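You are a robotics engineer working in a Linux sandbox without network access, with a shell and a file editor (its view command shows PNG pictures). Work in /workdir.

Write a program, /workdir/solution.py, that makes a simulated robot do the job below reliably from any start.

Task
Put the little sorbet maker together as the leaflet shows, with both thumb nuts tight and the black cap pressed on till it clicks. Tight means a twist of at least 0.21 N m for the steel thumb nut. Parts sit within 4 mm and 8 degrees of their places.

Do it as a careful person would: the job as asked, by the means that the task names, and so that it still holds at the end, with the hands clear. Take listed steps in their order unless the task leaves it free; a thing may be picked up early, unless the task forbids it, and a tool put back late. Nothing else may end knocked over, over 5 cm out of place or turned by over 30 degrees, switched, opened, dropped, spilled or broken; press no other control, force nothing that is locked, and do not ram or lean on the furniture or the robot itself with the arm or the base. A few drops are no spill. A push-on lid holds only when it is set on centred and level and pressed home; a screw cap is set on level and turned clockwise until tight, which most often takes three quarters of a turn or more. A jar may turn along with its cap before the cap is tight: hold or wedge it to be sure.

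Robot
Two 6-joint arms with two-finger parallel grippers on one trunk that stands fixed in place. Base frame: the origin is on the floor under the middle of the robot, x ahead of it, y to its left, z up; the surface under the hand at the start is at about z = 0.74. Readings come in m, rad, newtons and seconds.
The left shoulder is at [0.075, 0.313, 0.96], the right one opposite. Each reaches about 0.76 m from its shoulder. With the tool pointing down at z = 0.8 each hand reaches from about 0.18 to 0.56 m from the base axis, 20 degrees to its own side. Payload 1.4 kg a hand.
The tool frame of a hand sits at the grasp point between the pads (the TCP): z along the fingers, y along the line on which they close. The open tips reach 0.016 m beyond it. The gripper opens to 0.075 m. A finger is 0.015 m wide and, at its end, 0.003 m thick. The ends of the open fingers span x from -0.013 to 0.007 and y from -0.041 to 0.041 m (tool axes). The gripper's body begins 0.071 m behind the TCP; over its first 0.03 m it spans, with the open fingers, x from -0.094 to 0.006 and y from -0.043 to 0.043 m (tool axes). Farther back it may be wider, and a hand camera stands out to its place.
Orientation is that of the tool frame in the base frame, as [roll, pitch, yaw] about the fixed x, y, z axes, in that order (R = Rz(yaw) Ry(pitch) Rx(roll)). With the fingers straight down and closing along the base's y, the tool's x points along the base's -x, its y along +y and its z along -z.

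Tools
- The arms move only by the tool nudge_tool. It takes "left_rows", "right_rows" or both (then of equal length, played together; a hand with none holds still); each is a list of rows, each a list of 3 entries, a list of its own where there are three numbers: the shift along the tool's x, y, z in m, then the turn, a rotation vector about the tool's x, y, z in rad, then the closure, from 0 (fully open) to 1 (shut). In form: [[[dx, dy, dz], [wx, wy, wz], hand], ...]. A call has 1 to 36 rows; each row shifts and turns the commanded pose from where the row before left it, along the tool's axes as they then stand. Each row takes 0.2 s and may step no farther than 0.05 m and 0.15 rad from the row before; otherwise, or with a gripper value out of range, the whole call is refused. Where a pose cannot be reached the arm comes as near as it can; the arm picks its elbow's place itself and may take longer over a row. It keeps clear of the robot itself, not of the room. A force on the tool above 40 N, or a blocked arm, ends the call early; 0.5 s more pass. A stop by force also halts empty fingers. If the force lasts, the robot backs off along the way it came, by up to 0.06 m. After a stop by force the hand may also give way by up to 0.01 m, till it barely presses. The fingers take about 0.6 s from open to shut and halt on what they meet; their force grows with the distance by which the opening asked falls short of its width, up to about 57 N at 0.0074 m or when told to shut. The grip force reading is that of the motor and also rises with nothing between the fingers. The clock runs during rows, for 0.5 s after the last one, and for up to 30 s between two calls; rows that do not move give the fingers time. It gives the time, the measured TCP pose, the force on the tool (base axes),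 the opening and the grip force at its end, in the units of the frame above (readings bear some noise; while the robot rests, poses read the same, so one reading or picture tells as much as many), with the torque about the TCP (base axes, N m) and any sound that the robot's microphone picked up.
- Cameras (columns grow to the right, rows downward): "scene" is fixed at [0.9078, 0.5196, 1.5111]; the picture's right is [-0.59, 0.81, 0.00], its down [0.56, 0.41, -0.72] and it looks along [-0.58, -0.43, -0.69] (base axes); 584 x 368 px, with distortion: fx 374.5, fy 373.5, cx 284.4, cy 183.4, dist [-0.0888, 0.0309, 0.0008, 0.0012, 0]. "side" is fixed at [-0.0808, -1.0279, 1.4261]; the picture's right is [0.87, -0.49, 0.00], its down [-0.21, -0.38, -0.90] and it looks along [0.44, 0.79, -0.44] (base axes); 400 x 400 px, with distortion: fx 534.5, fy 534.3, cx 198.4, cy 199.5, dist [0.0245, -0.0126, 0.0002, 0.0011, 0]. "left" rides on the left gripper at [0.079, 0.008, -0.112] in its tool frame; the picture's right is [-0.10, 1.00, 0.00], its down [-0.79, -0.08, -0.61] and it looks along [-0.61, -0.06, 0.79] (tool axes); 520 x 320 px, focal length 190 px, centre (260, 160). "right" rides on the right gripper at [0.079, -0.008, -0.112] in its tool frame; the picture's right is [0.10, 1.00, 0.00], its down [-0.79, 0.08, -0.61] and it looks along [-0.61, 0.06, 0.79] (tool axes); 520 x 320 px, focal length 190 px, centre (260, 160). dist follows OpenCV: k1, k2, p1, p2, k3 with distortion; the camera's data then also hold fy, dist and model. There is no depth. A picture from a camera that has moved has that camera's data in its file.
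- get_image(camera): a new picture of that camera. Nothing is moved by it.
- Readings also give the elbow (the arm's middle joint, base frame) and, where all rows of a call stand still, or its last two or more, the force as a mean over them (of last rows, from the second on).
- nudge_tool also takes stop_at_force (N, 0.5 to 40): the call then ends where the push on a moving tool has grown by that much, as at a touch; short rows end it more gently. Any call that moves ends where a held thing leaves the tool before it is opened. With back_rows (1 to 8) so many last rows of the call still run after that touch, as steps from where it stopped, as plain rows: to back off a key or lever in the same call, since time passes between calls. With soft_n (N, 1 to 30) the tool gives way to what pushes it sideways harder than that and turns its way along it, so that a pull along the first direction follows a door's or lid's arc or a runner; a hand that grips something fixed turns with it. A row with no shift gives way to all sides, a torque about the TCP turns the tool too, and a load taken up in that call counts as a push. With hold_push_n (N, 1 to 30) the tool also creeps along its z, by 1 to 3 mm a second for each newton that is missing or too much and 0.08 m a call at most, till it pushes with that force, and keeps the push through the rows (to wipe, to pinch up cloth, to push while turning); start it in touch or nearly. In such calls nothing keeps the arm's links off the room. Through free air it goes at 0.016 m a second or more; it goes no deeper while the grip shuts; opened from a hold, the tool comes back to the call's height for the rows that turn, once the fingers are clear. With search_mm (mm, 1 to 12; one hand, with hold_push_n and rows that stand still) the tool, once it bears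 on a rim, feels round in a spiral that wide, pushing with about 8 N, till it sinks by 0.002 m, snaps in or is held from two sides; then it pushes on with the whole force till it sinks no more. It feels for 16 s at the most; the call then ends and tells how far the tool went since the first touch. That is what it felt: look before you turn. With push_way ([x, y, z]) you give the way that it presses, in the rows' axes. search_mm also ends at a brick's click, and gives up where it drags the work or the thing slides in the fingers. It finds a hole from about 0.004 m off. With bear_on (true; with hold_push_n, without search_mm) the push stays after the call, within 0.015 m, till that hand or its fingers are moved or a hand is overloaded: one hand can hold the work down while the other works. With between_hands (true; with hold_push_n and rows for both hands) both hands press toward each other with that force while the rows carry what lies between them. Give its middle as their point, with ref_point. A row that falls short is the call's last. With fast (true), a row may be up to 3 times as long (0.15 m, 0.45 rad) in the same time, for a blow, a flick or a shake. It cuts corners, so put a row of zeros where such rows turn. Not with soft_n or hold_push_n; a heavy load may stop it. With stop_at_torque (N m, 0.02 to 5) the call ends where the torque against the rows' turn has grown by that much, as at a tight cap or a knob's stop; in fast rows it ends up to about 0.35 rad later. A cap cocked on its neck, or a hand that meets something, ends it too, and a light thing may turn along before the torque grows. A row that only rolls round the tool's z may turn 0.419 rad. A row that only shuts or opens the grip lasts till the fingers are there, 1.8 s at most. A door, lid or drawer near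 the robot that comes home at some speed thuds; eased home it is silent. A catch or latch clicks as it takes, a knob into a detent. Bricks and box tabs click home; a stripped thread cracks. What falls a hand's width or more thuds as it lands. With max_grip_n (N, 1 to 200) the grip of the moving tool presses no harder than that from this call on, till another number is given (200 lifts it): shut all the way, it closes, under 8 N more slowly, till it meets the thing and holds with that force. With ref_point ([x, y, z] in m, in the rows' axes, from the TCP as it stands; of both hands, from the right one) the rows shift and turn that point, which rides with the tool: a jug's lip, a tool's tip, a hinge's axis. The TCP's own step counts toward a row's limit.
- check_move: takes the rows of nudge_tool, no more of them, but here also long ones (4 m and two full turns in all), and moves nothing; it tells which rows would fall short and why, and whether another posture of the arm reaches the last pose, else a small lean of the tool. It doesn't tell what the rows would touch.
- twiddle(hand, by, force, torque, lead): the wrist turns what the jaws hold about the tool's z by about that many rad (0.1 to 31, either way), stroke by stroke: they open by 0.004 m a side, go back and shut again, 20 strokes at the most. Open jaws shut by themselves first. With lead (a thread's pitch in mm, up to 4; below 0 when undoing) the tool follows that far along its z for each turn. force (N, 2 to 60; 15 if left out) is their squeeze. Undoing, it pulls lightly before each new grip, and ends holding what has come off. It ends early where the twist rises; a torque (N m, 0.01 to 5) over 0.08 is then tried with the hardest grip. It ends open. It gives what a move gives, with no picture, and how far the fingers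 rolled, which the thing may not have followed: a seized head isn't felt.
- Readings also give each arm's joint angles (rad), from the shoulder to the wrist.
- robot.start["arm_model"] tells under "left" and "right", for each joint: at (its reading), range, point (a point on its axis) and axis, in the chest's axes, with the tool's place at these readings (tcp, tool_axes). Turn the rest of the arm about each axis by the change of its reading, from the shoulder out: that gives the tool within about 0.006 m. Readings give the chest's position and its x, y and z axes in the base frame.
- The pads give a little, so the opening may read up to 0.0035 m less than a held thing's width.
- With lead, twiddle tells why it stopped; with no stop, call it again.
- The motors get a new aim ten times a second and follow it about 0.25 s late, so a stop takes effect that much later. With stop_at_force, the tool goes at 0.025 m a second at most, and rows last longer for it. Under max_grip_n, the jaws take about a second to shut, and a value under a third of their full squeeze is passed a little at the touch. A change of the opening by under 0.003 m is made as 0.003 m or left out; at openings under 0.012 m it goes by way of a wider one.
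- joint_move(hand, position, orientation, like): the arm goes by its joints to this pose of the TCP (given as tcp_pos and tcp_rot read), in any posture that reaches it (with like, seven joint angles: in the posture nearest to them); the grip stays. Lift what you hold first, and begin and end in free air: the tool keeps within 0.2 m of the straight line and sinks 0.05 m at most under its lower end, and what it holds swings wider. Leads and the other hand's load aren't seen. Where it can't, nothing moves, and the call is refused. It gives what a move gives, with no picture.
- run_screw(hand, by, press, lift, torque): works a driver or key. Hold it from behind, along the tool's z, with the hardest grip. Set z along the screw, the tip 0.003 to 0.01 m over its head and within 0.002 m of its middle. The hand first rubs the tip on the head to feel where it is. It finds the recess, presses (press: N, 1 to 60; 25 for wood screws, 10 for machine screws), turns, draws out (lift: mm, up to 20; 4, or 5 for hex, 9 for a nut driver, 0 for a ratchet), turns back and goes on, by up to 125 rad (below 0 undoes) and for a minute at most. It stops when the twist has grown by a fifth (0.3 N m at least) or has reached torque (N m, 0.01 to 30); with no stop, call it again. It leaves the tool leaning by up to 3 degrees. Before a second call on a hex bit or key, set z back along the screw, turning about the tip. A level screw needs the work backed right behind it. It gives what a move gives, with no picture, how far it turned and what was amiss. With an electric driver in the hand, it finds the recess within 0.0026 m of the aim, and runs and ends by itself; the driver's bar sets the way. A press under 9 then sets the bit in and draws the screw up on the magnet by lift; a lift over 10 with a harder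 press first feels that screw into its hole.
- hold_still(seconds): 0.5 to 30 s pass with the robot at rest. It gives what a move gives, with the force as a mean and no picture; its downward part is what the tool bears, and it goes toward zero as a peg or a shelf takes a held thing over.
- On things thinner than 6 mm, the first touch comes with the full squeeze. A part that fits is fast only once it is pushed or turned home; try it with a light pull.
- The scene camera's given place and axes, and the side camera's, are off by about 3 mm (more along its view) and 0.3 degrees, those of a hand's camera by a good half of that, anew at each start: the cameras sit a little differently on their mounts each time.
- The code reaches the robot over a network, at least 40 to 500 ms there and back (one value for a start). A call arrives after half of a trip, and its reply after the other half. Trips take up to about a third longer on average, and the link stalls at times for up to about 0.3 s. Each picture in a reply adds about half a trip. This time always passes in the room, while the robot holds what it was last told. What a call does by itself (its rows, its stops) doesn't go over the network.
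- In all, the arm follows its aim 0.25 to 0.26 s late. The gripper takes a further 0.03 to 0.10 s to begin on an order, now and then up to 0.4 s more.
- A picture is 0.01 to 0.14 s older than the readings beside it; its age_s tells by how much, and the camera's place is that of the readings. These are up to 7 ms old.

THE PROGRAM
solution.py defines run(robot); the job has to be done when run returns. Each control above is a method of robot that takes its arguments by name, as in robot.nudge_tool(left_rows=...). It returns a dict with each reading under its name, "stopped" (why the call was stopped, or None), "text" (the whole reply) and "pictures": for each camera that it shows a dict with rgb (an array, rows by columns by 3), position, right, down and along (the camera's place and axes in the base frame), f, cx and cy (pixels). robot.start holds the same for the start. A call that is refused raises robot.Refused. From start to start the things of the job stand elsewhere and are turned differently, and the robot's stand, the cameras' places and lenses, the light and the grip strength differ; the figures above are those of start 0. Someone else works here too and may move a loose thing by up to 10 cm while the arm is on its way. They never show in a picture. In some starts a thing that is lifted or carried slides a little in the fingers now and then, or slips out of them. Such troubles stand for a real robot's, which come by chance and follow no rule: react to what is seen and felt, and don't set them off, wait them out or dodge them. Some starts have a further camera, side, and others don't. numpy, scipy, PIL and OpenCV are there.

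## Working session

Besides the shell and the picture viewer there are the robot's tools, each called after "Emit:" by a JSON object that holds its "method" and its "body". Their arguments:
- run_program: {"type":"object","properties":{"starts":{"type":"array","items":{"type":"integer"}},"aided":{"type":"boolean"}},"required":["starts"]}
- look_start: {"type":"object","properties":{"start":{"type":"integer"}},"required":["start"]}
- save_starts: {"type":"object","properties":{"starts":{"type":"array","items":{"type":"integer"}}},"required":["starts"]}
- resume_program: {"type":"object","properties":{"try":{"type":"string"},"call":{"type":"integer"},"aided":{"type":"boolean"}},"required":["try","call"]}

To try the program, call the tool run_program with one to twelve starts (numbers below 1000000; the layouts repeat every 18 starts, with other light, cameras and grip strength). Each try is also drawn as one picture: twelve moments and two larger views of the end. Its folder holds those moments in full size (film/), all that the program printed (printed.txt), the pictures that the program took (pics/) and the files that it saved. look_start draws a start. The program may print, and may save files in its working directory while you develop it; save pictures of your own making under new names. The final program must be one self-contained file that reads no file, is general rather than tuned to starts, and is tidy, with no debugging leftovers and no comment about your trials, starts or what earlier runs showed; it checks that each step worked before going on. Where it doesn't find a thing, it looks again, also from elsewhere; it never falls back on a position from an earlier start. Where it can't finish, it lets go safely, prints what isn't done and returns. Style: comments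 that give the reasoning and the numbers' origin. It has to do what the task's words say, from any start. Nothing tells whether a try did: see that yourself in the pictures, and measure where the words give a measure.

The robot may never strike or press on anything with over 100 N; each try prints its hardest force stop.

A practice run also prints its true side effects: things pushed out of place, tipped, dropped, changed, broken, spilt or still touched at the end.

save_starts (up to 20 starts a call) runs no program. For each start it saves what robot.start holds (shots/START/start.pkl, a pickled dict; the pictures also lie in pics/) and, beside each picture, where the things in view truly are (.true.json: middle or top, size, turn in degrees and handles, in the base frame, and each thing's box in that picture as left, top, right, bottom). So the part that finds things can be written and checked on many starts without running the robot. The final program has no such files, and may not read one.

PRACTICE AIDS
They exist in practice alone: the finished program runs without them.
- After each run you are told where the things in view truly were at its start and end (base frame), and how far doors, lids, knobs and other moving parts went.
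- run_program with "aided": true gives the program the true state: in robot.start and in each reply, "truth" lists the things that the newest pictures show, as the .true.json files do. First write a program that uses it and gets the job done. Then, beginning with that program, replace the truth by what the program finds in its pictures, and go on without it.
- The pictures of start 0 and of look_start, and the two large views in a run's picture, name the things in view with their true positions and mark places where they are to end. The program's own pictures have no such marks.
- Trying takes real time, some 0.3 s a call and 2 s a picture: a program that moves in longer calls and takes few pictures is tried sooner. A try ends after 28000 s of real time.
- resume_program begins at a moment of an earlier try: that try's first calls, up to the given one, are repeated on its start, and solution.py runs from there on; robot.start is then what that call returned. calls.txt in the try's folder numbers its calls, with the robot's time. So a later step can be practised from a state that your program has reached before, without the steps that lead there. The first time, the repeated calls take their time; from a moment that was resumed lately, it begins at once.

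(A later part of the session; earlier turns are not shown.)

```bash
cd /workdir; cat src/f_parts.py src/g_fit.py src/h_find.py
```

```text
# ----------------------------------------------------------------------------
# The parts, measured (mm) by fitting these shapes to close pictures of them.
# Each has its origin under its axis and z up, as it is to sit in the end.
# ----------------------------------------------------------------------------
TABLE = 0.74
STUD_X, STUD_TOP = 98, 197


def pail_shape():
    pail = Shape("pail", 2.5, folds=2)
    pail.turned([(0, 0), (71, 0), (83, 141), (74, 141), (63, 14), (0, 14)], smooth=[4])
    for radius, z in ((73, 16), (74, 31), (80.5, 106), (81.5, 120)):     # the two hoops
        pail.circle(radius, z)
    pail.turned([(51, 14), (51, 30), (43.3, 30), (43.3, 14)], smooth=[0, 3])    # the ring for the can
    for side in (1, -1):
        pail.box(sorted((80 * side, 113 * side)), 28.5, (159, 172))
        pail.box(sorted((80 * side, 88 * side)), 28, (87, 159))
        pail.turned([(4, 172), (4, STUD_TOP - 0.5), (0, STUD_TOP - 0.5)], at=(STUD_X * side, 0))
    return pail.paint(GREEN, [(x, y, 166) for x in (-106, -87, 87, 106) for y in (-9, 9)])


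def dasher_shape():
    dasher = Shape("dasher", folds=2).turned([(5.8, 12), (5.8, 165), (0, 165)], smooth=[0])
    dasher.box(9, 9, (165, 185)).turned([(3.4, 185), (3.4, 196), (0, 196)])
    dasher.box(72, 6, (0, 12)).box(6, 72, (0, 12)).box(48.6, 5.3, (87, 96)).box(5.3, 48.6, (51, 60))
    for side in (1, -1):
        blade = sorted((24.3 * side, 36.1 * side))
        dasher.box(blade, 6.4, (12, 102)).box(6.4, blade, (12, 66))
    return dasher


def bridge_shape():
    bridge = Shape("bridge", 2, folds=2).box(224, 30, (0, 12))
    for x, radius in ((-STUD_X, 4.9), (0, 7), (STUD_X, 4.9)):
        bridge.circle(radius, 0, (x, 0)).circle(radius, 12, (x, 0))
    return bridge.paint(GREEN, [(x, y, 8) for x in (-80, -55, -25, 25, 55, 80) for y in (-7, 7)])


def crank_shape():
    crank = Shape("crank", 1.2, folds=1).box(24, 24, (0, 18)).box((12, 73.5), 13.7, (11, 17))
    crank.outline(rectangle(10, 10), 0).outline(rectangle(10, 10), 18)
    crank.paint(GREEN, [(-8, 0, 9), (0, 8, 9), (0, -8, 9), (20, 0, 14), (35, 0, 14)])
    crank.paint(RED, [(66, 0, z) for z in (32, 40, 48, 56)])
    return crank.turned([(5.5, 17), (11, 34.5), (11, 57), (6, 66), (0, 66)], at=(66, 0), smooth=[1])


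def bench_shape():
    """The fixed board for the small parts, and what stands round it and must be left alone."""
    bench = Shape("bench", 4, folds=1).box((-160, 30), 250, (0, 8))
    for x, y, top in (((-20, 20), (55, 65), 20), ((-20, 20), (-65, -55), 20), ((-82, -42), (-42, -32), 19)):
        bench.box(x, y, (8, top))
    bench.box((-172, -122), (190, 480), (0, 8)).circle(68, 4, (-27, 256)).edge((67, -270, 0), (67, 150, 0))
    # The other kit's roof, column and small parts, and the other leaflets, which lean toward the robot.
    for x, y, top in (((-97, 43), (186, 326), 36), ((-164, -130), (202, 234), 94), ((-165, -129), (245, 480), 40),
                      ((67, 300), (-750, -272), 268), ((67, 300), (152, 650), 268)):
        bench.slab(x, y, (0, top))
    # Our leaflet leans back.
    bench.block(np.array([(x, y, z) for y in (-272, 152) for x, z in ((67, 0), (255, 268), (300, 268), (300, 0))]) * MM)
    return bench


BENCH, PAIL, DASHER, BRIDGE, CRANK = bench_shape(), pail_shape(), dasher_shape(), bridge_shape(), crank_shape()
BOARD = Shape("board", 2, folds=1).box((-160, 30), 250, (0, 8))
CAN = Shape("can", 2).turned([(0, 0), (42, 0), (42, 135), (40, 135), (40, 4), (0, 4)], smooth=[4])
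LID = Shape("lid").turned([(0, 0), (38.5, 0), (38.5, 7), (46, 7), (46, 10.5), (14, 10.5), (14, 27), (6.7, 27),
                           (6.7, 0)], smooth=[2, 8])
NUT = Shape("nut", 1, folds=6).prism(hexagon(25), 7, 18).turned([(4, 0), (9, 0), (9, 7)]).circle(4, 18)
CAP = Shape("cap", 1).turned([(0, 0), (10.8, 0), (10.8, 14.5), (9.3, 17), (5.5, 19.2), (0, 20.2)], smooth=[2, 3, 4])
CAP.paint(BLACK, grid([5, 5, 0], 5) + [0, 0, 10])


def level_axes(step, end=180):
    angle = np.arange(0, end, step) * DEG
    return np.c_[np.cos(angle), np.sin(angle), 0 * angle]


# The can is wider than the gripper opens, so it is taken by its wall. A higher cost marks a less firm hold.
CAN.pinch((41, 0, 124), EX, 2)
DASHER.pinch((0, 0, 154), level_axes(15), 12)
LID.pinch((0, 0, 20), EX, 28)
BRIDGE.pinch((0, 0, 7), EY, 30).pinch((0, 0, 6), EZ, 12, cost=3)
CRANK.pinch((0, 0, 11), EY, 24).pinch((66, 0, 46), level_axes(15), 22, cost=6).pinch((0, 0, 9), EZ, 18, cost=6)
# On the corners that the pictures show of a nut the fingers close to 25 mm and hold flat; on its sides, only to 28.
NUT.pinch((0, 0, 13), EX, 28.9).pinch((0, 0, 12.5), EY, 28.9, cost=3)
CAP.pinch((0, 0, 10), EX, 22)

# ----------------------------------------------------------------------------
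# Fitting shapes to pictures. Most parts are bright steel that mirrors the room,
# so only edges count, whichever side of them is the lighter.
# ----------------------------------------------------------------------------
def edge_offsets(view, pixels, normals, reach):
    """For each point the likeliest edge across it: its offset (px) and strength (0 to 1)."""
    steps = np.arange(-np.ceil(2.5 * reach + 1.5), np.ceil(2.5 * reach + 1.5) + 0.1, 0.5)
    sideways = np.array([-1.0, 0, 1])[:, None, None, None] * (normals[:, ::-1] * [1, -1])[:, None]
    profile = sample(view.colour, pixels[:, None] + steps[:, None] * normals[:, None] + sideways).mean(0)
    slope, steps = norm(profile[:, 2:] - profile[:, :-2]), steps[2:-2]
    before, middle, after = slope[:, :-2], slope[:, 1:-1], slope[:, 2:]
    strength = middle ** 2 / (middle ** 2 + view.faint ** 2) * ((middle > before) & (middle >= after))
    # A strong edge has a weak halo beside it, which must not be taken for one.
    strength *= np.minimum(1, 2 * middle / (maximum_filter1d(middle, 11, axis=1) + 1e-6)) ** 2
    pick = np.arange(len(pixels)), (strength * np.exp(-0.5 * (steps / reach) ** 2)).argmax(1)
    fine = 0.25 * (after - before)[pick] / np.maximum((2 * middle - before - after)[pick], 1e-6)
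    return steps[pick[1]] + np.clip(fine, -0.25, 0.25), strength[pick]


def edge_equations(views, bodies, others, reach):
    """Normal equations for the poses of the cameras and then of the bodies.

    Each body gets a score (the share of its edges that is seen where it should
    be) and the number of its edge points in sight.
    """
    size = 6 * (len(views) + len(bodies))
    H, g = np.zeros((size, size)), np.zeros(size)
    for i, body in enumerate(bodies, len(views)):
        found = body.seen = 0.0
        for k, view in enumerate(views):
            points, pixels, normals, weights = visible_edges(view, body, [b for b in (*bodies, *others) if b is not body])
            if len(points) == 0:
                continue
            # A view that is only planned has no picture; it is taken to show what it should.
            planned = view.colour is None
            offset, strength = (0 * weights, 0.7) if planned else edge_offsets(view, pixels, normals, reach)
            found += weights @ (strength * np.exp(-0.5 * (offset / 0.7) ** 2))
            body.seen += weights.sum()
            weights = weights * strength / (1 + (offset / reach) ** 2) ** 2 / (0.5 * reach) ** 2
            by_point = (normals[:, None] @ view.by_point(points))[:, 0]
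            J = np.c_[-by_point, -np.cross(points - view.camera[:3, 3], by_point),
                      by_point, np.cross(points - body.position, by_point)]
            index = np.r_[6 * k:6 * k + 6, 6 * i:6 * i + 6]
            H[np.ix_(index, index)] += J.T * weights @ J
            g[index] -= J.T @ (weights * offset)
        body.score = found / (body.seen + 3)
    return H, g


def prior_equations(views, bodies, rests):
    """Normal equations that hold the cameras and the bodies to where they are expected."""
    J, misses = np.eye(6 * (len(views) + len(bodies))), list(rests)
    for i, body in enumerate(bodies, len(views)):
        misses.append(difference(body.pose, body.base.pose @ body.expected if body.base else body.expected))
        if body.base:
            k = len(views) + bodies.index(body.base)
            J[6 * i:6 * i + 6, 6 * k:6 * k + 6] = -carried(body.position - body.base.position)
    weighted = J.T / np.concatenate([item.spread for item in (*views, *bodies)]) ** 2
    return weighted @ J, weighted @ np.concatenate(misses)


def fit(views, bodies, others=(), reaches=(3, 2, 1.5, 1, 1, 0.8), trust=1.0):
    """Move the bodies till their edges, which count by trust, lie on those in the pictures.

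    The cameras may give a little too; returns their poses.
    """
    rests = np.zeros((len(views), 6))
    for reach in reaches:
        (H, g), (stiffness, pull) = edge_equations(views, bodies, others, reach), prior_equations(views, bodies, rests)
        steps = -np.linalg.solve(trust * H + stiffness, trust * g + pull).reshape(-1, 6)
        rests += steps[:len(views)]
        for view, rest in zip(views, rests):
            view.place(view.rest + rest)
        for body, step in zip(bodies, steps[len(views):]):
            body.pose = moved(body.pose, step)
    cameras = [view.camera for view in views]
    for view in views:
        view.place(view.rest)
    return cameras


def edge_field(colour, faint):
    """Edge strength times (cos, sin) of twice the edge normal's angle; clutter averages out in it."""
    gx, gy = (cv2.Sobel(colour, cv2.CV_32F, *order, scale=1 / 8) for order in ((1, 0), (0, 1)))
    xx, yy, xy = (cv2.transform(product, np.ones((1, 3))) for product in (gx * gx, gy * gy, gx * gy))
    return np.dstack([xx - yy, 2 * xy]) / (cv2.dilate(xx + yy, np.ones((3, 3))) + faint ** 2)[..., None]


def doubled(normals):
    return np.c_[normals[:, 0] ** 2 - normals[:, 1] ** 2, 2 * normals[:, 0] * normals[:, 1]]


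def search(views, shape, poses, shifts, others=()):
    """Try each pose with each shift (base axes); returns the best pose and its score."""
    scores = np.zeros((len(poses), len(shifts)))
    for score, pose in zip(scores, poses):
        total = 3.0
        for view in views:
            points, pixels, normals, weights = visible_edges(view, Body(shape, pose), others)
            if len(points) < 5:
                continue
            # Over a small range the outline only moves in the picture, so one map serves all shifts.
            middle = points.mean(0)
            moves = view.project(middle + shifts)[0] - view.project(middle)[0]
            margin = min(int(np.abs(moves).max()) + 2, 60)
            low = np.floor(pixels.min(0)).astype(int)
            template = np.zeros((*(pixels.max(0) - low + 2).astype(int)[::-1], 2), np.float32)
            np.add.at(template, tuple(np.round(pixels - low).astype(int).T[::-1]), weights[:, None] * doubled(normals))
            size = np.array(template.shape[1::-1]) + 2 * margin
            window = cv2.warpAffine(view.field, np.c_[np.eye(2), margin - low], size, flags=cv2.INTER_NEAREST)
            score += sample(cv2.matchTemplate(window, template, cv2.TM_CCORR), moves + margin)
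            total += weights.sum()
        score /= total
    i, k = np.unravel_index(scores.argmax(), scores.shape)
    return shift(shifts[k]) @ poses[i], scores[i, k]


def reconsider(views, body, guesses, others):
    """One of many poses near body's, if the pictures clearly favour it; else None."""
    scores = np.zeros(len(guesses))
    for view in views:
        points, _, normals, weights = visible_edges(view, body, others)
        every = len(points) // 150 + 1
        points, signs = apply(inv(body.pose), points[::every]), (every * weights[:, None] * doubled(normals))[::every]
        for part in np.array_split(np.arange(len(guesses)), len(guesses) // 1000 + 1):
            scores[part] += (sample(view.field, view.project(apply(guesses[part], points))[0]) * signs).sum((1, 2))
    old, new = (Body(body.shape, pose, [0.0012] * 3 + [0.015] * 3) for pose in (body.pose, guesses[scores.argmax()]))
    for each in (old, new):
        fit(views, [each], others, trust=0.2)
    print('  reconsider', fmt(difference(old.pose, body.pose)), round(old.score, 2), fmt(difference(new.pose, body.pose)), round(new.score, 2), round(new.seen))  #dbg
    return new.pose if new.score > old.score + 0.03 + 0.5 / np.sqrt(new.seen + 1) else None


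def slides(shape):
    """Ways in which a part can slide between the pads (tool frame), a millimetre apart."""
    x, z, turn = grid([0.008, 0.008, 0.12 * shape.size], MM).T
    return shift(np.c_[x, 0 * x, z]) @ spin(1, turn / shape.size)


class Plan:
    """The pictures laid over each other on level planes. An edge shows sharply only at its true height."""
    CELL, LAYER = 2 * MM, 3 * MM
    BORDER = 65     # empty cells all round, for shapes that stick out of the plan

    def __init__(self, views, low, high):
        self.views, self.layers = views, {}
        self.low, self.size = np.array(low), np.ceil((np.array(high) - low) / self.CELL).astype(int)

    def layer(self, k):
        """At the height k * LAYER, maps (per cent) of level edges in 4 directions, of upright edges and of the tints.

        An edge that runs square to a map's direction counts below zero in it.
        """
        if k in self.layers:
            return self.layers[k]
        size, corner = self.size, np.r_[self.low, k * self.LAYER]
        total, count = np.zeros((6, *size[::-1]), np.float32), np.zeros(size[::-1], np.float32)
        for view in self.views:
            away = corner - view.camera[:3, 3]
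            x, y = np.meshgrid(*(np.float32(away[i] + self.CELL * np.arange(size[i])) for i in (0, 1)), sparse=True)
            R = view.camera[:3, :3]
            lens = np.array([[view.f, 0, view.centre[0]], [0, view.f, view.centre[1]], [0, 0, 1]])
            warp = lens @ R.T @ np.c_[self.CELL * EX, self.CELL * EY, away]
            colour, tints, clear = (cv2.warpPerspective(image, warp, size, flags=cv2.WARP_INVERSE_MAP | cv2.INTER_LINEAR)
                                    for image in (view.colour, view.tints, view.clear))
            # Steep views from near count most; what lies behind the camera does not count.
            squared, height = x * x + y * y + np.float32(1e-4), float(max(-away[2], 1e-3))
            weight = height / (squared + (height ** 2 + 0.01)) ** 1.5 * (clear > 252)
            weight *= float(R[0, 2]) * x + float(R[1, 2]) * y > 0.03 + height * R[2, 2]
            cos, sin = np.moveaxis(edge_field(colour, view.faint), 2, 0) * weight
            # An upright edge points away from the spot under the camera.
            total[:3] += [cos, sin, ((y * y - x * x) * cos - 2 * x * y * sin) / squared]
            total[3:] += np.moveaxis(tints, 2, 0) * (weight / 255)
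            count += weight
        cos, sin, *others = (cv2.GaussianBlur(100 * t / (count + 3), (0, 0), 0.7) for t in total)
        maps = np.int8(np.round([cos, 0.707 * (cos + sin), sin, 0.707 * (sin - cos), *others]))
        self.layers[k] = np.pad(maps, ((0, 0), (self.BORDER,) * 2, (self.BORDER,) * 2))
        return self.layers[k]

    def scan(self, shape, poses, others, count):
        """Slide the poses (given at x = y = 0) over the plan; returns the likeliest few free places."""
        best, which = np.zeros(self.size[::-1], np.float32), np.zeros(self.size[::-1], int)
        for i, pose in enumerate(poses):
            eye = apply(inv(pose), pose[:3, 3] + [-0.4, 0, 1])
            points, tangents = shape.edges_from(eye)
            keep = ~shape.hides(eye, points)
            points, tangents = points[keep], tangents[keep] @ pose[:3, :3].T
            # Directions 4 to 7 are square to 0 to 3; then come upright edges and the tints.
            steep = np.abs(tangents[:, 2]) > 0.8
            maps = np.where(steep, 8, np.round(np.arctan2(tangents[:, 0], -tangents[:, 1]) / np.pi * 8).astype(int) % 8)
            # Signs of each kind must show, or any straight line on the table would pass for a part.
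            kinds = [(points[own], maps[own], own.mean() ** 0.5)
                     for own in (steep, ~steep & ((maps + 2) % 8 < 4), ~steep & ((maps + 2) % 8 >= 4)) if own.any()]
            kinds += [(spots, np.full(len(spots), 9 + tint), 0.4) for tint, spots in shape.spots.items()]
            score = 0
            for points, maps, weight in kinds:
                picks = np.unique(np.linspace(0, len(points) - 1, 60).astype(int))
                cells = np.round(apply(pose, points[picks]) / [self.CELL, self.CELL, self.LAYER]).astype(int)
                total = np.zeros(self.size[::-1], np.int16)
                for (x, y, k), m in zip(cells + [self.BORDER, self.BORDER, 0], maps[picks]):
                    window = self.layer(k)[m - 4 * (m >= 4), y:y + self.size[1], x:x + self.size[0]]
                    (np.subtract if 4 <= m < 8 else np.add)(total, window, out=total)
                score = score + weight * cv2.log(np.maximum(total, 0) / np.float32(100 * len(picks)) + np.float32(0.03))
            score = np.exp(score / sum(weight for *_, weight in kinds))
            which[score > best] = i
            best = np.maximum(best, score)
        y, x = np.nonzero(best == cv2.dilate(best, np.ones((9, 9))))
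        places = (shift(*(self.low + self.CELL * np.array([x[k], y[k]])), 0) @ poses[which[y[k], x[k]]]
                  for k in np.argsort(-best[y, x])[:500])
        return list(itertools.islice((pose for pose in places if has_room(shape, pose, others)), count))


def has_room(shape, pose, others):
    """Whether a shape's middle keeps out of the other things."""
    middle = apply(pose, shape.hull.mean(0, keepdims=True))
    return all(other.shape.distance(apply(inv(other.pose), middle))[0] > 2 * MM for other in others)


def tinted(views, body):
    """How well the tint that shows least is seen where the body should have it (0 to 1)."""
    shares = [1.0]
    for tint, spots in body.shape.spots.items():
        pixels = [view.project(apply(body.pose, spots))[0] for view in views]
        clear = np.array([sample(view.clear, p) for view, p in zip(views, pixels)]) / 255
        seen = np.array([sample(view.tints, p)[:, tint] for view, p in zip(views, pixels)]) / 255
        shares.append((clear * seen).sum() / (clear.sum() + 0.1))
    return min(shares)


def best_views(views, body, others, count):
    """The views that show most of a body."""
    shown = [visible_edges(view, body, others)[3].sum() for view in views]
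    return [views[k] for k in np.argsort(shown)[::-1][:count] if shown[k] > 3]


def refine(views, shape, pose, others, reach=0.006, turn=0.0):
    """The body that fits best within about reach (m) and turn (rad) of pose."""
    views = best_views(views, Body(shape, pose), others, 7)
    middle = shift(shape.middle)
    turns = grid([turn, turn, turn * (shape.folds > 0)], max(turn, 1e-3))
    poses = [pose @ moved(middle, np.r_[0, 0, 0, t]) @ inv(middle) for t in turns]
    pose, _ = search(views, shape, poses, grid([reach] * 3, max(reach / 8, MM)), others)
    body = Body(shape, pose, [0.004] * 3 + [0.1] * 3)
    fit(views, [body], others)
    return body


# ----------------------------------------------------------------------------
# Finding a part anywhere on the table.
# ----------------------------------------------------------------------------
def resting(shape, step, leans, floors):
    """Poses in all headings (step in degrees), for each lean (pitch, roll) and floor (mm over the table)."""
    poses = []
    for pitch, roll in leans:
        lean = spin(1, pitch * DEG) @ spin(0, roll * DEG)
        lean = shift(-apply(lean, shape.middle)) @ lean
        folds = (shape.folds or 360) if pitch == roll == 0 else 1
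        poses += [upright([0, 0, TABLE + floor * MM - apply(lean, shape.hull)[:, 2].min()], yaw * DEG) @ lean
                  for floor in floors for yaw in np.arange(0, 360 / folds, step)]
    return poses


def likely_poses(shape):
    """The usual poses of a shape, then the rarer ones. Small parts may lie on the board (8 mm) or lean on a rib."""
    tipped = [(30, 0), (60, 0), (0, 60), (90, 0), (0, 90), (120, 0), (180, 0)]
    if shape is BENCH:
        return [[upright([0, 0, TABLE], yaw * DEG) @ shift(-BOARD.middle * [1, 1, 0]) for yaw in range(-3, 4)]]
    if shape is PAIL:
        return [resting(shape, 3, [(0, 0)], [0])]
    if shape is BRIDGE:
        return [resting(shape, 2, [(0, 0)], [0, 8, 20]) + resting(shape, 2, [(0, 22)], [8]),
                resting(shape, 2, [(0, 22), (3, 0), (0, 90)], [0, 12])]
    if shape is CRANK:
        return [resting(shape, 5, [(8, 0), (16, 0)], [0, 8]) + resting(shape, 5, [(0.1, 0)], [8]), resting(shape, 5, [(0, 88), (0, -88), (-40, 180)], [0, 8])]
    if shape in (NUT, CAP):
        return [resting(shape, 12, [(0, 0)], [0, 8]), resting(shape, 18, tipped, [0, 8])]
    return [resting(shape, 6, [(0, 0)], [0]), resting(shape, 4, [(0, 180)] + [(0, roll) for roll in (90, 80)], [0])]


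def merit(views, body, others):
    """How well a fitted body explains the pictures; one that floats or is sunk in the table is no find."""
    floor = apply(body.pose, body.shape.hull)[:, 2].min() - TABLE
    if body.shape in (BENCH, PAIL, CAN, LID, DASHER):
        floor /= 5      # these are found before the table's height is known well
    highest = 0.022 if body.shape in (BRIDGE, CRANK) else 0.011
    misplaced = max(-0.002 - floor, floor - highest, 0) / 0.004
    tint = tinted(best_views(views, body, others, 7), body)
    return body.score * min(1, 0.3 + tint) * np.exp(-misplaced ** 2)


# Over 18 layouts, true finds had a merit above this and false ones one below it.
SURE = {BENCH: 0.48, PAIL: 0.5, CAN: 0.46, DASHER: 0.5, LID: 0.65, BRIDGE: 0.68, CRANK: 0.55, NUT: 0.61, CAP: 0.58}


def find(plan, shape, others):
    """The body of this shape that the plan's pictures show best, with its merit as its score."""
    def tried(pose, turn):
        body = refine(plan.views, shape, pose, others, turn=turn)
        body.score = merit(plan.views, body, others) * has_room(shape, body.pose, others)
        return body

    best = Body(shape, shift(0, 0, -1))
    for poses in likely_poses(shape):
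        places = plan.scan(BOARD if shape is BENCH else shape, poses, others, 2 if shape is PAIL else 6)
        found = [tried(pose, 0.0) for pose in places]
        found.sort(key=lambda body: -body.score)
        if found and found[0].score < SURE[shape] + 0.05 and shape not in (BENCH, PAIL):
            found += [tried(body.pose, 0.2) for body in found[:2]]
        best = max([best, *found], key=lambda body: body.score)
        if best.score > SURE[shape]:
            break
    return best
```

```bash
cd /workdir; cat src/h_plan.py src/i_grasp.py
```

```text
# ----------------------------------------------------------------------------
# Keeping clear of things. The arm is a set of balls: rows of x, y, z, radius.
# ----------------------------------------------------------------------------
FAR = 0.04          # clearance beyond this is not told apart
# The trunk's beam, its mast and the two arms' feet, as check_move shows them, with 8 mm to spare.
TRUNK = Shape("trunk").slab((-300, 158), (-545, 545), (0, 860)).slab((-200, -10), (-85, 85), (0, 2000))
for _y in (-300, 300):
    TRUNK.slab((0, 116), (_y - 56, _y + 56), (800, 1008))
WRIST_MOTOR = np.outer([0.035, 0.064], EZ)     # the motor of the wrist's yaw stands out along its axis
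OTHER_ARM_GAP = 0.04    # the robot stops an arm that comes this near the other


def hand_balls(opening):
    """The fingers as points, then the gripper's body, its motor and the camera on its rod (tool frame)."""
    balls = []
    for z in np.r_[16, 11, 6, 0, -7:-70:-10.3] * MM:
        x0, x1, thick = (np.interp(-z, -FINGER[:, 0], FINGER[:, k]) for k in (1, 2, 3))
        # Far from the tips an error in the hand's lean tells more, so they get some room.
        balls += [[x, side * (opening / 2 + y), z, max(-0.06 * z, 0)] for side in (1, -1) for y in (0, thick)
                  for x in np.linspace(x0, x1, 2 + int((x1 - x0) / 0.016))]
    balls += [[x, y, -0.087, 0.023] for x in np.linspace(-0.078, -0.006, 4) for y in (-0.028, 0, 0.028)]
    balls += [[-0.044, 0, z, 0.038] for z in (-0.115, -0.14, -0.166)]
    balls += [[x, 0, -0.125, 0.014] for x in (0, 0.02, 0.04, 0.06)] + [[0.084, 0, -0.12, 0.026]]
    return np.array(balls)


def link_centres(frames, first, count):
    """Points along the link that starts at a joint."""
    share = np.linspace(0, 1, count)[:, None]
    return frames[..., first, None, :3, 3] * (1 - share) + frames[..., first + 1, None, :3, 3] * share


def arm_balls(frames, hand):
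    """Centres and radii of the hand's balls and then of the wrist's, the forearm's and the upper arm's."""
    links = [apply(frames[..., 4, :, :], WRIST_MOTOR), link_centres(frames, 3, 3), link_centres(frames, 2, 8),
             link_centres(frames, 1, 8)]
    return np.concatenate([apply(frames[..., 6, :, :], hand[:, :3])] + links, -2), np.r_[hand[:, 3], [0.042] * 21]


def gap_to(bodies, centres, radii, table=True):
    """The least gap between balls (..., n, 3) and bodies or the table."""
    gaps = np.minimum(centres[..., 2] - TABLE * table - radii, FAR)
    reach = np.broadcast_to(radii, gaps.shape)
    for body in bodies:
        back = inv(body.pose)
        own = (centres.reshape(-1, 3) @ back[:3, :3].T + back[:3, 3]).reshape(centres.shape)
        near = np.maximum(body.shape.low - own, own - body.shape.high).max(-1) < reach + FAR
        if near.any():
            gaps[near] = np.minimum(gaps[near], body.shape.distance(own[near]) - reach[near])
    return gaps.min(-1)


class Room:
    """The space that one arm has, among some bodies and the other arm in some postures."""

    def __init__(self, arm, bodies, opening, carried=None, other=None):
        self.arm, self.bodies = arm, bodies
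        self.hand = hand_balls(opening)
        if carried is not None:
            self.hand = np.vstack([np.c_[carried, np.zeros(len(carried))], self.hand])
        self.other = other

    def gap(self, q):
        """Clearance (m) of each posture in q; below zero where it collides."""
        q = np.atleast_2d(q)
        if len(q) == 0:
            return np.zeros(0)
        centres, radii = arm_balls(self.arm.true_frames(q, 0.0), self.hand)
        gaps = gap_to(self.bodies, centres[:, :-8], (radii + 0.005 * (radii > 0.01))[:-8])
        # The robot judges its own body by its readings.
        frames = joint_frames(self.arm.side, q)
        centres = arm_balls(frames, self.hand)[0]
        gaps = np.minimum(gaps, gap_to([Body(TRUNK, np.eye(4))], centres[:, :-8], radii[:-8]) + 0.008)
        # Only the hand's outlying parts can meet the own arm.
        tips = np.linalg.norm(self.hand[:, :3] - [-0.044, 0, -0.166], axis=1) > 0.11
        some = np.flatnonzero(tips)[::-3]
        own = norm(centres[:, some, None] - centres[:, None, -16:]) - radii[some, None] - radii[-16:]
        gaps = np.minimum(gaps, own.min((1, 2)))
        if self.other is not None:
            some = np.flatnonzero((radii > 0.01) | (np.arange(len(radii)) % 8 == 0))
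            low, high = centres.min((0, 1)) - 0.15, centres.max((0, 1)) + 0.15
            for centre, radius in zip(*self.other):
                if np.all((centre > low) & (centre < high)):
                    apart = (norm(centres[:, some] - centre) - radii[some]).min(1) - radius
                    gaps = np.minimum(gaps, apart - OTHER_ARM_GAP + 0.005)
        return gaps

    def route(self, start, goal, rng, wanted=0.018):
        """Joint corners of a clear way, by two random trees grown toward each other."""
        ends = np.array([start, goal])
        end_gaps = self.gap(ends)

        def clear(a, b):
            # Near a tight start or goal the way may be as tight as they are.
            path = np.linspace(a, b, 2 + int(np.abs(b - a).max() / 0.025))
            needed = (end_gaps - 0.002 + 0.03 * np.abs(path[:, None] - ends).max(2)).min(1)
            return np.all(self.gap(path) >= np.minimum(needed, wanted))

        if clear(start, goal):
            return [goal]
        trees = [[[start]], [[goal]]]   # each node is kept as the way that leads to it
        for attempt in range(1500):
            mine, theirs = trees[attempt % 2], trees[1 - attempt % 2]
            sample_q = np.clip(start + rng.random() * (goal - start) + rng.normal(0, 0.45, 6), Q_MIN + 0.1, Q_MAX - 0.1)
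            way = min(mine, key=lambda w: norm(w[-1] - sample_q))
            q = way[-1] + (sample_q - way[-1]) * min(1, rng.uniform(0.15, 0.7) / norm(sample_q - way[-1]))
            if not clear(way[-1], q):
                continue
            mine.append(way + [q])
            rest = min(theirs, key=lambda w: norm(w[-1] - q))
            if clear(q, rest[-1]):
                corners = mine[-1] + rest[::-1] if attempt % 2 == 0 else rest + mine[-1][::-1]
                short = [0]
                while short[-1] < len(corners) - 1:
                    short.append(next(k for k in range(len(corners) - 1, short[-1], -1)
                                      if k == short[-1] + 1 or clear(corners[short[-1]], corners[k])))
                return [corners[k] for k in short[1:]]
        raise Trouble("no clear way was found")


# ----------------------------------------------------------------------------
# Choosing how to take a part, so that the same hold also lets it be set down.
# ----------------------------------------------------------------------------
# The fingers open by this much more than the part is wide; the second is for tight places, at a cost.
SLACKS = ((0.016, 0.0), (0.009, 2.0))
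LIFT = 0.036    # lifts the fingertips, which reach 16 mm beyond the TCP, 20 mm clear


def symmetries(shape):
    return spin(2, np.arange(shape.folds or 24) * 2 * np.pi / (shape.folds or 24))


@functools.cache
def holds(shape):
    """For each pinch: its width, the hand's poses in the part's frame, and their costs."""
    found = []
    for centre, axis, width, cost in shape.pinches:
        across = EZ if abs(axis[2]) < 0.5 else EX
        frames = [make_pose(centre, np.c_[np.cross(y, across), y, across]) for y in (axis, -axis)]
        # The finger narrows to its tip, so the deeper the part sits the better; its middle is at x = -1 mm.
        leans, depths = (a.ravel() for a in np.meshgrid(np.arange(0, 360, 6) * DEG, np.arange(1, 14, 3) * MM))
        hands = np.concatenate([frame @ spin(1, leans) @ shift(np.c_[0 * depths + MM, 0 * depths, -depths])
                                for frame in frames])
        costs = cost + np.tile(depths / 0.008, 2) ** 2
        # Nothing but the pads may touch the part; inside the can they do so with their edges.
        balls, aloft = hand_balls(width + (0.016 if shape is CAN else 0.006)), shift(0, 0, 1)
        free = gap_to([Body(shape, aloft)], apply(aloft @ hands, balls[:, :3]), balls[:, 3]) > 0.002
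        found.append((width, hands[free], costs[free]))
    return found


def way_in(hands):
    """The direction from which open fingers come: as upright as it can be along the pads."""
    y = hands[..., :3, 1]
    return unit(EZ - y * y[..., 2:])


def stance_cost(room, hands, lifts):
    """How awkward it is to have the hand at each pose, and lifted from it by each of lifts; inf if it cannot be."""
    costs = np.where((hands[:, 2, 2] < -0.1) & (np.abs(hands[:, 2, 1]) < 0.6), 3 * hands[:, 2, 1] ** 2, np.inf)
    postures = []
    for lift in [np.zeros((len(hands), 3)), *lifts]:
        fine = np.flatnonzero(np.isfinite(costs))
        q = np.zeros((len(hands), 6))
        if len(fine):
            q[fine] = room.arm.solve(shift(np.broadcast_to(lift, (len(hands), 3))[fine]) @ hands[fine])
        spare = joint_room(q)
        costs += np.where(spare > 0.05, (0.1 / np.maximum(spare, 0.05)) ** 2, np.inf) / (1 + len(lifts))
        postures.append(q)
    for q, least in zip(postures, [1.5 * MM] + [4 * MM] * len(lifts)):
        fine = np.flatnonzero(np.isfinite(costs))
        for part in np.array_split(fine, len(fine) // 300 + 1) if len(fine) else ():
            gaps = room.gap(q[part])
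            costs[part] += np.where(gaps > least, (2 * least / np.maximum(gaps, least)) ** 2, np.inf)
    return costs


@dataclasses.dataclass
class Move:
    """One way to carry a part."""
    cost: float = np.inf
    arm: Arm = None
    body: Body = None
    width: float = 0.0          # of the part between the fingers
    opening: float = 0.0
    hand: np.ndarray = None     # the hand's pose in the part's frame
    goal: np.ndarray = None     # the pose that the part is to have
    stroke: float = 0.0         # how far the hand can turn the part clockwise from there


def hover_height(body, hands):
    """How far to lift the hand till its fingers are 20 mm clear of the part."""
    return np.maximum(apply(body.pose, body.shape.hull)[:, 2].max() - hands[..., 2, 3], 0) + LIFT


def setting_costs(room, hands, goals, rise, screw):
    """For each hand and goal: the cost of bringing the part there from rise (m) above, and the stroke if it is screwed.

    A stroke is a whole number of a nut's flats, with room for one more heading to tighten it. Short ones cost more,
    as more of them are needed.
    """
    costs = stance_cost(room, (goals @ hands[:, None]).reshape(-1, 4, 4), [rise * EZ]).reshape(len(hands), -1)
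    if not screw:
        return costs, np.zeros(costs.shape)
    flats = np.arange(1, 4)
    strokes = [np.mean([np.roll(costs, k, 1) for k in range(n * len(goals) // 6 + 2)], 0) + 6 / n for n in flats]
    return np.min(strokes, 0), 60 * DEG * flats[np.argmin(strokes, 0)]


def plan_move(arms, room_for, body, lift, goals, rise, screw=False):
    """The least awkward move that lifts body by lift (m) and brings it to one of the goals."""
    best, turns = Move(), symmetries(body.shape)
    for (slack, tight), (width, hands, costs), arm in itertools.product(SLACKS, holds(body.shape), arms):
        hands, costs = hands[costs + tight < best.cost], costs[costs + tight < best.cost] + tight
        if len(hands) == 0:
            continue
        room = room_for(arm, width + slack, without=[body])
        taking = (body.pose @ turns @ hands[:, None]).reshape(-1, 4, 4)
        lifts = [way_in(taking) * hover_height(body, taking)[:, None]] + ([lift * EZ] if lift > LIFT else [])
        taking = stance_cost(room, taking, lifts).reshape(len(hands), -1)
        fine = costs + taking.min(1) < best.cost
        if not fine.any():
            continue
        hands, costs, taking = hands[fine], costs[fine], taking[fine]
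        setting, strokes = setting_costs(room, hands, goals, rise, screw)
        costs = costs + taking.min(1) + setting.min(1)
        k = costs.argmin()
        if costs[k] < best.cost:
            turn, goal = turns[taking[k].argmin()], setting[k].argmin()
            best = Move(costs[k], arm, body, width, width + slack, turn @ hands[k], goals[goal] @ inv(turn), strokes[k, goal])
    return best


def resting_pose(shape):
    """How a shape stands on the table at x = y = 0; the crank's arm sinks till its end touches."""
    lean = spin(1, (9 if shape is CRANK else 0) * DEG)
    return shift(0, 0, TABLE - apply(lean, shape.hull)[:, 2].min()) @ lean


def free_spots(shape, bench, others):
    """Lists of poses in which shape can be set down on the table, one list for each of a few handy spots."""
    # The table's near edge is 0.25 m before the bench's origin.
    edge = max(bench.position[0] - 0.235, 0.17)
    places = grid([0.1, 0.45, 0], 0.025) + [edge + 0.13, 0, 0]
    handy = norm(np.c_[places[:, 0] - 0.34, 0.5 * (np.abs(places[:, 1]) - 0.15)])
    turns = spin(2, np.arange(24) * 15 * DEG) @ shift(-shape.middle * [1, 1, 0]) @ resting_pose(shape)
    skin, taken = shape.skin(), []
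    for place in places[np.argsort(handy)]:
        if all(norm(place - old) > 0.07 for old in taken):
            poses = shift(place) @ turns
            points = apply(poses, skin)
            free = (gap_to(others, points, 0.0, table=False) > 0.03) & (points[..., 0].min(1) > edge)
            if free.any():
                taken.append(place)
                yield poses[free]
```

```bash
cd /workdir; cat src/j_scene.py
```

```text
# ----------------------------------------------------------------------------
# The scene: moving about in it, looking at it and keeping track of its things.
# ----------------------------------------------------------------------------
# Postures of the left arm (the right one mirrors them). The survey's were picked so that their pictures cover
# the table and together pin down the arm's errors; the hand stays above everything that can stand there.
MIRROR = {"left": np.ones(6), "right": np.array([-1, 1, 1, 1, -1, -1])}
PARK = np.array([0.95, -0.15, 0.1, 1.2, 0.0, 0.0])
SURVEY = np.array([[-0.05, 0.08, 0.03, 1.38, -0.26, 0.05], [-0.44, 0.17, 0.22, 1.28, 0.86, 0.44],
                   [-0.60, 0.31, 0.04, 1.35, 0.68, 1.42], [-0.55, 0.59, -0.57, 0.98, -0.44, 1.59],
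                   [-0.27, -0.47, 0.69, 0.72, 0.39, 1.47], [-0.24, -0.79, 0.28, 1.32, -0.11, 1.43],
                   [-0.18, -0.59, 0.72, 0.73, -0.01, -0.35], [-0.86, 0.73, -0.97, 1.37, 0.21, 0.02],
                   [-0.81, 0.50, -0.44, 1.25, 0.03, -0.63], [-0.76, 0.32, -0.21, 1.28, -0.11, -1.09],
                   [-0.30, -0.14, 0.82, -0.17, -0.79, -1.19], [0.82, 0.38, -0.07, 1.38, -0.67, -1.46]])
# Before anything is found: as high as the tallest part, and as the leaflets beyond x = 0.52 m.
UNSEEN = Body(Shape("unseen").slab((180, 900), (-800, 800), (700, 945)).slab((520, 900), (-800, 800), (700, 1010)),
              np.eye(4))


# The part of the table on which things may lie (x, y).
AREA = np.array([0.19, -0.6]), np.array([0.66, 0.6])
# A part that seems to lean by less than this (degrees) stands upright; small parts' fits are the least sure.
LEAST_LEAN = {PAIL: 5, CAN: 5, DASHER: 5, LID: 5, BRIDGE: 2, NUT: 8, CAP: 10}


def arm_as_body(arm):
    """What an arm hides from the other hand's camera."""
    frames, cube = arm.frames, grid([1, 1, 1], 1)
    shape = Shape("arm").slab((-82, -6), (-36, 36), (-210, -105)).slab((-6, 108), (-24, 24), (-146, -96))
    for corners in gripper_corners(arm.opening):
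        shape.block((corners[:, None] + 1.5 * MM * cube).reshape(-1, 3))
    joints = np.vstack([frames[2:5, :3, 3], apply(frames[4], WRIST_MOTOR[1])])
    for link in itertools.pairwise(apply(inv(frames[6]), joints)):
        shape.block((np.array(link)[:, None] + 0.033 * cube).reshape(-1, 3))
    return Body(shape, frames[6])


def set_upright(body):
    if tilt(body.pose) < LEAST_LEAN.get(body.shape, 0) * DEG:
        middle = shift(body.shape.middle)
        body.pose = upright((body.pose @ middle)[:3, 3], heading(body.pose)) @ inv(middle)


def slab(centre, reach, top):
    """A square of the table's space in which something may stand."""
    return Body(Shape("slab").slab(*[(-reach / MM, reach / MM)] * 2, (0, top / MM)), shift(*centre[:2], 0))


def top_of(bodies):
    return max(apply(body.pose, body.shape.hull)[:, 2].max() for body in bodies)


def align(view, body, others, reach=0.012):
    """The shift across the line of sight that puts body's edges on those in the picture."""
    sight = unit(apply(body.pose, body.shape.middle) - view.camera[:3, 3])
    right = unit(np.cross(view.camera[:3, 1], sight))
    pose, _ = search([view], body.shape, [body.pose], grid([reach] * 2, 0.7 * MM) @ [right, np.cross(sight, right)], others)
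    return pose[:3, 3] - body.position


def register(view, bodies, others=()):
    """Correct a camera's pose by bodies whose places are known; far from the survey's postures it is some mm off."""
    shown = [visible_edges(view, body, [*bodies, *others])[3].sum() for body in bodies]
    if max(shown) > 60:
        view.set_camera(shift(-align(view, bodies[np.argmax(shown)], [*bodies, *others])) @ view.camera)
    fixed = [Body(body.shape, body.pose, [1e-5] * 6) for body in bodies]
    view.spread = LOOSE_VIEW
    view.set_camera(*fit([view], fixed, others, (4, 3, 2, 1.5, 1), trust=0.1))


class Scene:
    def __init__(self, robot):
        self.robot = robot
        self.arms = [Arm(robot, side) for side in SHOULDER]
        self.rng = np.random.default_rng(0)
        self.things = []
        self.assembled = []         # the pail and what is in it or on it
        self.hazards = [UNSEEN]     # where something may stand that has not been found
        self.last_view = {}

    def other(self, arm):
        return self.arms[arm is self.arms[0]]

    def part(self, shape):
        return next(body for body in self.things if body.shape is shape)

    def but(self, *bodies):
        """All other things, with the held ones where the hands now have them."""
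        for arm in self.arms:
            if arm.held:
                arm.held.pose = arm.pose @ arm.grip
        return [body for body in self.things if body not in bodies]

    def room(self, arm, opening=None, without=(), postures=()):
        """The space for arm with the fingers at opening; the other arm may also take these postures."""
        other = self.other(arm)
        centres, radii = arm_balls(joint_frames(other.side, np.array([other.q, *postures])), hand_balls(other.opening))
        big = radii > 0.01
        return Room(arm, self.but(arm.held, *without) + self.hazards, arm.opening if opening is None else opening,
                    apply(arm.grip, arm.held.shape.skin()) if arm.held and arm.held not in without else None,
                    (centres[:, big].reshape(-1, 3), np.tile(radii[big], len(centres))))

    def ceiling(self):
        """The height of the tallest thing that stands loose."""
        return top_of(self.but(self.part(BENCH), *(arm.held for arm in self.arms)))

    def overhead(self, arm, q):
        """Postures over q in which the hand and its load are above all loose things, the least changed first."""
        room, frames = self.room(arm), arm.true_frames(q, 0.0)
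        across = frames[1, :3, 1]
        changes = sorted(itertools.product(range(-5, 6), range(3)), key=lambda change: np.hypot(*change))
        hands = np.array([moved(frames[6], np.r_[0.06 * back * np.cross(EZ, across), 10 * DEG * lean * across])
                          for lean, back in changes])
        lowest = (apply(hands, room.hand[:, :3])[..., 2] - room.hand[:, 3]).min(1)
        hands[:, 2, 3] += np.maximum(self.ceiling() + 0.02 - lowest, 0)
        postures = arm.solve(hands)
        postures = postures[joint_room(postures) > 0.05]
        return postures[room.gap(postures) > 0.012]

    def go(self, arm, *stops):
        """Go through postures by clear ways; between the inner ones, above all loose things."""
        corners = [arm.goal]
        for k, q in enumerate(stops):
            room = self.room(arm)
            if 0 < k < len(stops) - 1:
                room.bodies.append(slab([0.98, 0], 0.8, self.ceiling()))
            if np.abs(q - corners[-1]).max() > 0.002:
                corners += room.route(corners[-1], q, self.rng)
        stopped = arm.glide(corners[1:])
        if stopped or np.abs(arm.goal - arm.q).max() > 0.08:
            arm.relax()
            raise Trouble(f"the {arm.side} arm did not get where it was sent ({stopped})")
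        arm.learn()

    def travel(self, arm, q):
        """Go up, across and down to q, as someone may have moved a thing into any lower way."""
        self.go(arm, *([*self.overhead(arm, end), end][0] for end in (arm.goal, q)), q)

    def park(self, arm):
        if np.abs(arm.goal - PARK * MIRROR[arm.side]).max() > 0.01:
            self.travel(arm, PARK * MIRROR[arm.side])
            arm.resync()

    def look(self, arm):
        view = self.last_view[arm] = View(arm, self.robot.get_image(camera=arm.side)["pictures"][arm.side])
        view.blockers = [arm_as_body(self.other(arm))]
        arm.q = view.q
        return view

    def imagine(self, arm, q):
        """The view that the arm's camera would have in a posture; it has no picture."""
        view = copy.copy(self.last_view[arm])
        view.q, view.colour, view.spread = q, None, VIEW_SPREAD
        view.place(np.zeros(6))
        return view

    def lookouts(self, arm, centre, room, count):
        """Views that the arm's camera could have of centre, from postures drawn at random."""
        # The wrist is bent no farther than in the survey, where the calibration holds.
        q = self.rng.uniform([-1.5, -1.0, -1.0, -0.4, -1.0, -1.7], [1.5, 1.3, 1.2, 1.42, 1.0, 1.7], (30000, 6))
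        x, y, z = apply(inv(forward(arm.side, q) @ arm.mount()), centre[None])[:, 0].T
        # The gripper covers the picture's lower middle.
        q = q[(z > 0.13) & (z < 0.36) & (np.abs(x) < 0.6 * z) & (y < -0.1 * z) & (y > -0.6 * z)][:500]
        views, blockers = [self.imagine(arm, posture) for posture in q[room.gap(q) > 0.02][:count]], [arm_as_body(self.other(arm))]
        for view in views:
            view.blockers = blockers
        return views

    def shift_with(self, body, pose):
        """Give body a new pose; the pail takes all that is in it along."""
        body.pose = pose
        for each in self.assembled:
            if each.base is body:
                each.pose = pose @ each.expected

    def sighted(self, views, body):
        """Fit a thing anew to close views, if they show enough of it."""
        others = self.but(body)
        pose, _ = search(views, body.shape, [body.pose], grid([0.01, 0.01, 0], 0.5 * MM), others)
        lean = 0.004 if tilt(body.pose) < 0.02 else 0.04
        new = Body(body.shape, pose, [0.003, 0.003, 0.0015, lean, lean, 0.08])
        fit(views, [new], others, trust=0.2)
        print('  sighted', body.shape.name, fmt(difference(new.pose, body.pose)), round(new.score, 2), round(new.seen))  #dbg
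        record(views, [new], others)  #dbg
        if new.seen > 12 + 100 * body.shape.size:
            if new.score < 0.45:
                body.lost = True
                raise Trouble(f"the {body.shape.name} is not where it was")
            set_upright(new)
            self.shift_with(body, new.pose)

    def approach(self, arm, q, body):
        """Look down from over q, to see that body and the tall things near it are still where they were."""
        options, shown = [*self.overhead(arm, q), q][:20], []
        for posture in options:
            view = self.imagine(arm, posture)
            view.blockers = [Body(arm.held.shape, view.tool @ arm.grip)] if arm.held else []
            shown.append(visible_edges(view, body, self.but(body, arm.held))[3].sum())
        self.travel(arm, options[np.argmax(shown >= 0.6 * np.max(shown))])
        view = self.look(arm)
        self.sighted([view], body)
        for thing in self.but(body, arm.held, *self.assembled[1:]):
            if thing.shape in (PAIL, CAN, DASHER) and norm(thing.position - body.position) < 0.3:
                self.sighted([view], thing)
        return view

    def look_over(self, low, high, count, views, known):
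        """Take count more pictures of a part of the table, each of what the others have shown least."""
        middle = np.r_[(low + high) / 2, TABLE + 0.012]
        cells = middle + grid(np.r_[(high - low) / 2, 0], max(0.02, (high - low).max() / 30))

        def shown(view):
            away = view.camera[:3, 3] - cells
            return in_sight(view, cells, known) * np.sqrt(np.abs(unit(away)[:, 2])) * np.minimum(0.25 / norm(away), 1) ** 2

        for arm in self.arms:
            self.park(arm)
        taken, sight = [], 0.15 + sum(shown(view) for view in views) + np.zeros(len(cells))
        options = [view for arm in self.arms if not arm.held for centre in cells[self.rng.choice(len(cells), 4)]
                   for view in self.lookouts(arm, centre, self.room(arm), 20)]
        gains = [shown(view) for view in options]
        for _ in range(min(count, len(options))):
            # Pictures from nearly the same place add little.
            fresh = [min([1] + [norm(view.camera[:3, 3] - old.camera[:3, 3]) / 0.12 for old in taken]) for view in options]
            k = np.argmax(np.log1p(gains / sight).sum(1) * fresh)
            sight += gains[k]
            taken.append(options[k])
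        for arm in self.arms:
            for view in sorted((view for view in taken if view.arm is arm), key=lambda view: view.q[5]):
                self.park(self.other(arm))
                self.travel(arm, view.q)
                views.append(self.look(arm))
                register(views[-1], known)

    def locate(self, body):
        """Find a thing anew: where it was, then round there, then all over the table."""
        group = self.assembled if body.shape is PAIL else [body]
        others, centre, views = self.but(*group, *(arm.held for arm in self.arms)), body.position[:2], []
        # Till it is found, the arms keep above all places that it may have been moved to.
        self.hazards = [slab(centre, 0.1 + norm((body.shape.high - body.shape.low)[:2]) / 2, top_of(group))]
        try:
            for reach, count in ((0.02, 3), (0.13, 4), (0.17, 4), (1.0, 12), (1.0, 12)):
                low, high = np.clip([centre - reach, centre + reach], *AREA)
                self.look_over(low, high, count, views, [other for other in others if not other.lost])
                found = refine(views, body.shape, body.pose, others, 0.012, 0.15)
                found.score *= min(1, 0.3 + tinted(views, found))
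                if found.score < SURE[body.shape]:
                    found = find(Plan(views, *np.clip([low - 0.1, high + 0.1], *AREA)), body.shape, others)
                print('  locate', body.shape.name, reach, fmt(difference(found.pose, body.pose)), found.score)  #dbg
                record(views, [found], others)  #dbg
                if found.score > SURE[body.shape]:
                    set_upright(found)
                    twins = found.pose @ symmetries(body.shape)
                    self.shift_with(body, min(twins, key=lambda T: norm(difference(T, body.pose)[3:])))
                    body.lost = False
                    return
        finally:
            self.hazards = []
        raise DeadEnd(f"the {body.shape.name} is nowhere to be seen")

    def survey(self):
        """Calibrate the arms and find the bench and all the parts."""
        for arm in self.arms:
            if arm.pose[2, 3] < 0.99:
                arm.follow(arm.straight(shift(0, 0, 1.0 - arm.pose[2, 3]) @ arm.target))
            self.go(arm, PARK * MIRROR[arm.side])
            arm.resync()
        views = []
        for arm in self.arms:
            for q in SURVEY:
                self.go(arm, q * MIRROR[arm.side])
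                views.append(self.look(arm))
            self.go(arm, PARK * MIRROR[arm.side])
        tracks = calibrate(self.arms, views)
        plan, found = Plan(views, *AREA), []
        for shape in (BENCH, PAIL, CAN, LID, DASHER):
            found.append(find(plan, shape, found))
        level(self.arms, views, tracks, found)
        self.things, self.hazards, self.assembled = found, [], [found[1]]
        plan = Plan(views, *AREA)
        for shape in (BRIDGE, CRANK, CAP, NUT, NUT):
            self.things.append(find(plan, shape, self.things))
        for body in self.things:
            set_upright(body)
            print(body.shape.name, body.position.round(4), round(heading(body.pose) / DEG), round(tilt(body.pose) / DEG), round(body.score, 2))  #dbg
            body.lost = body.score < SURE[body.shape] and body.shape is not BENCH
```

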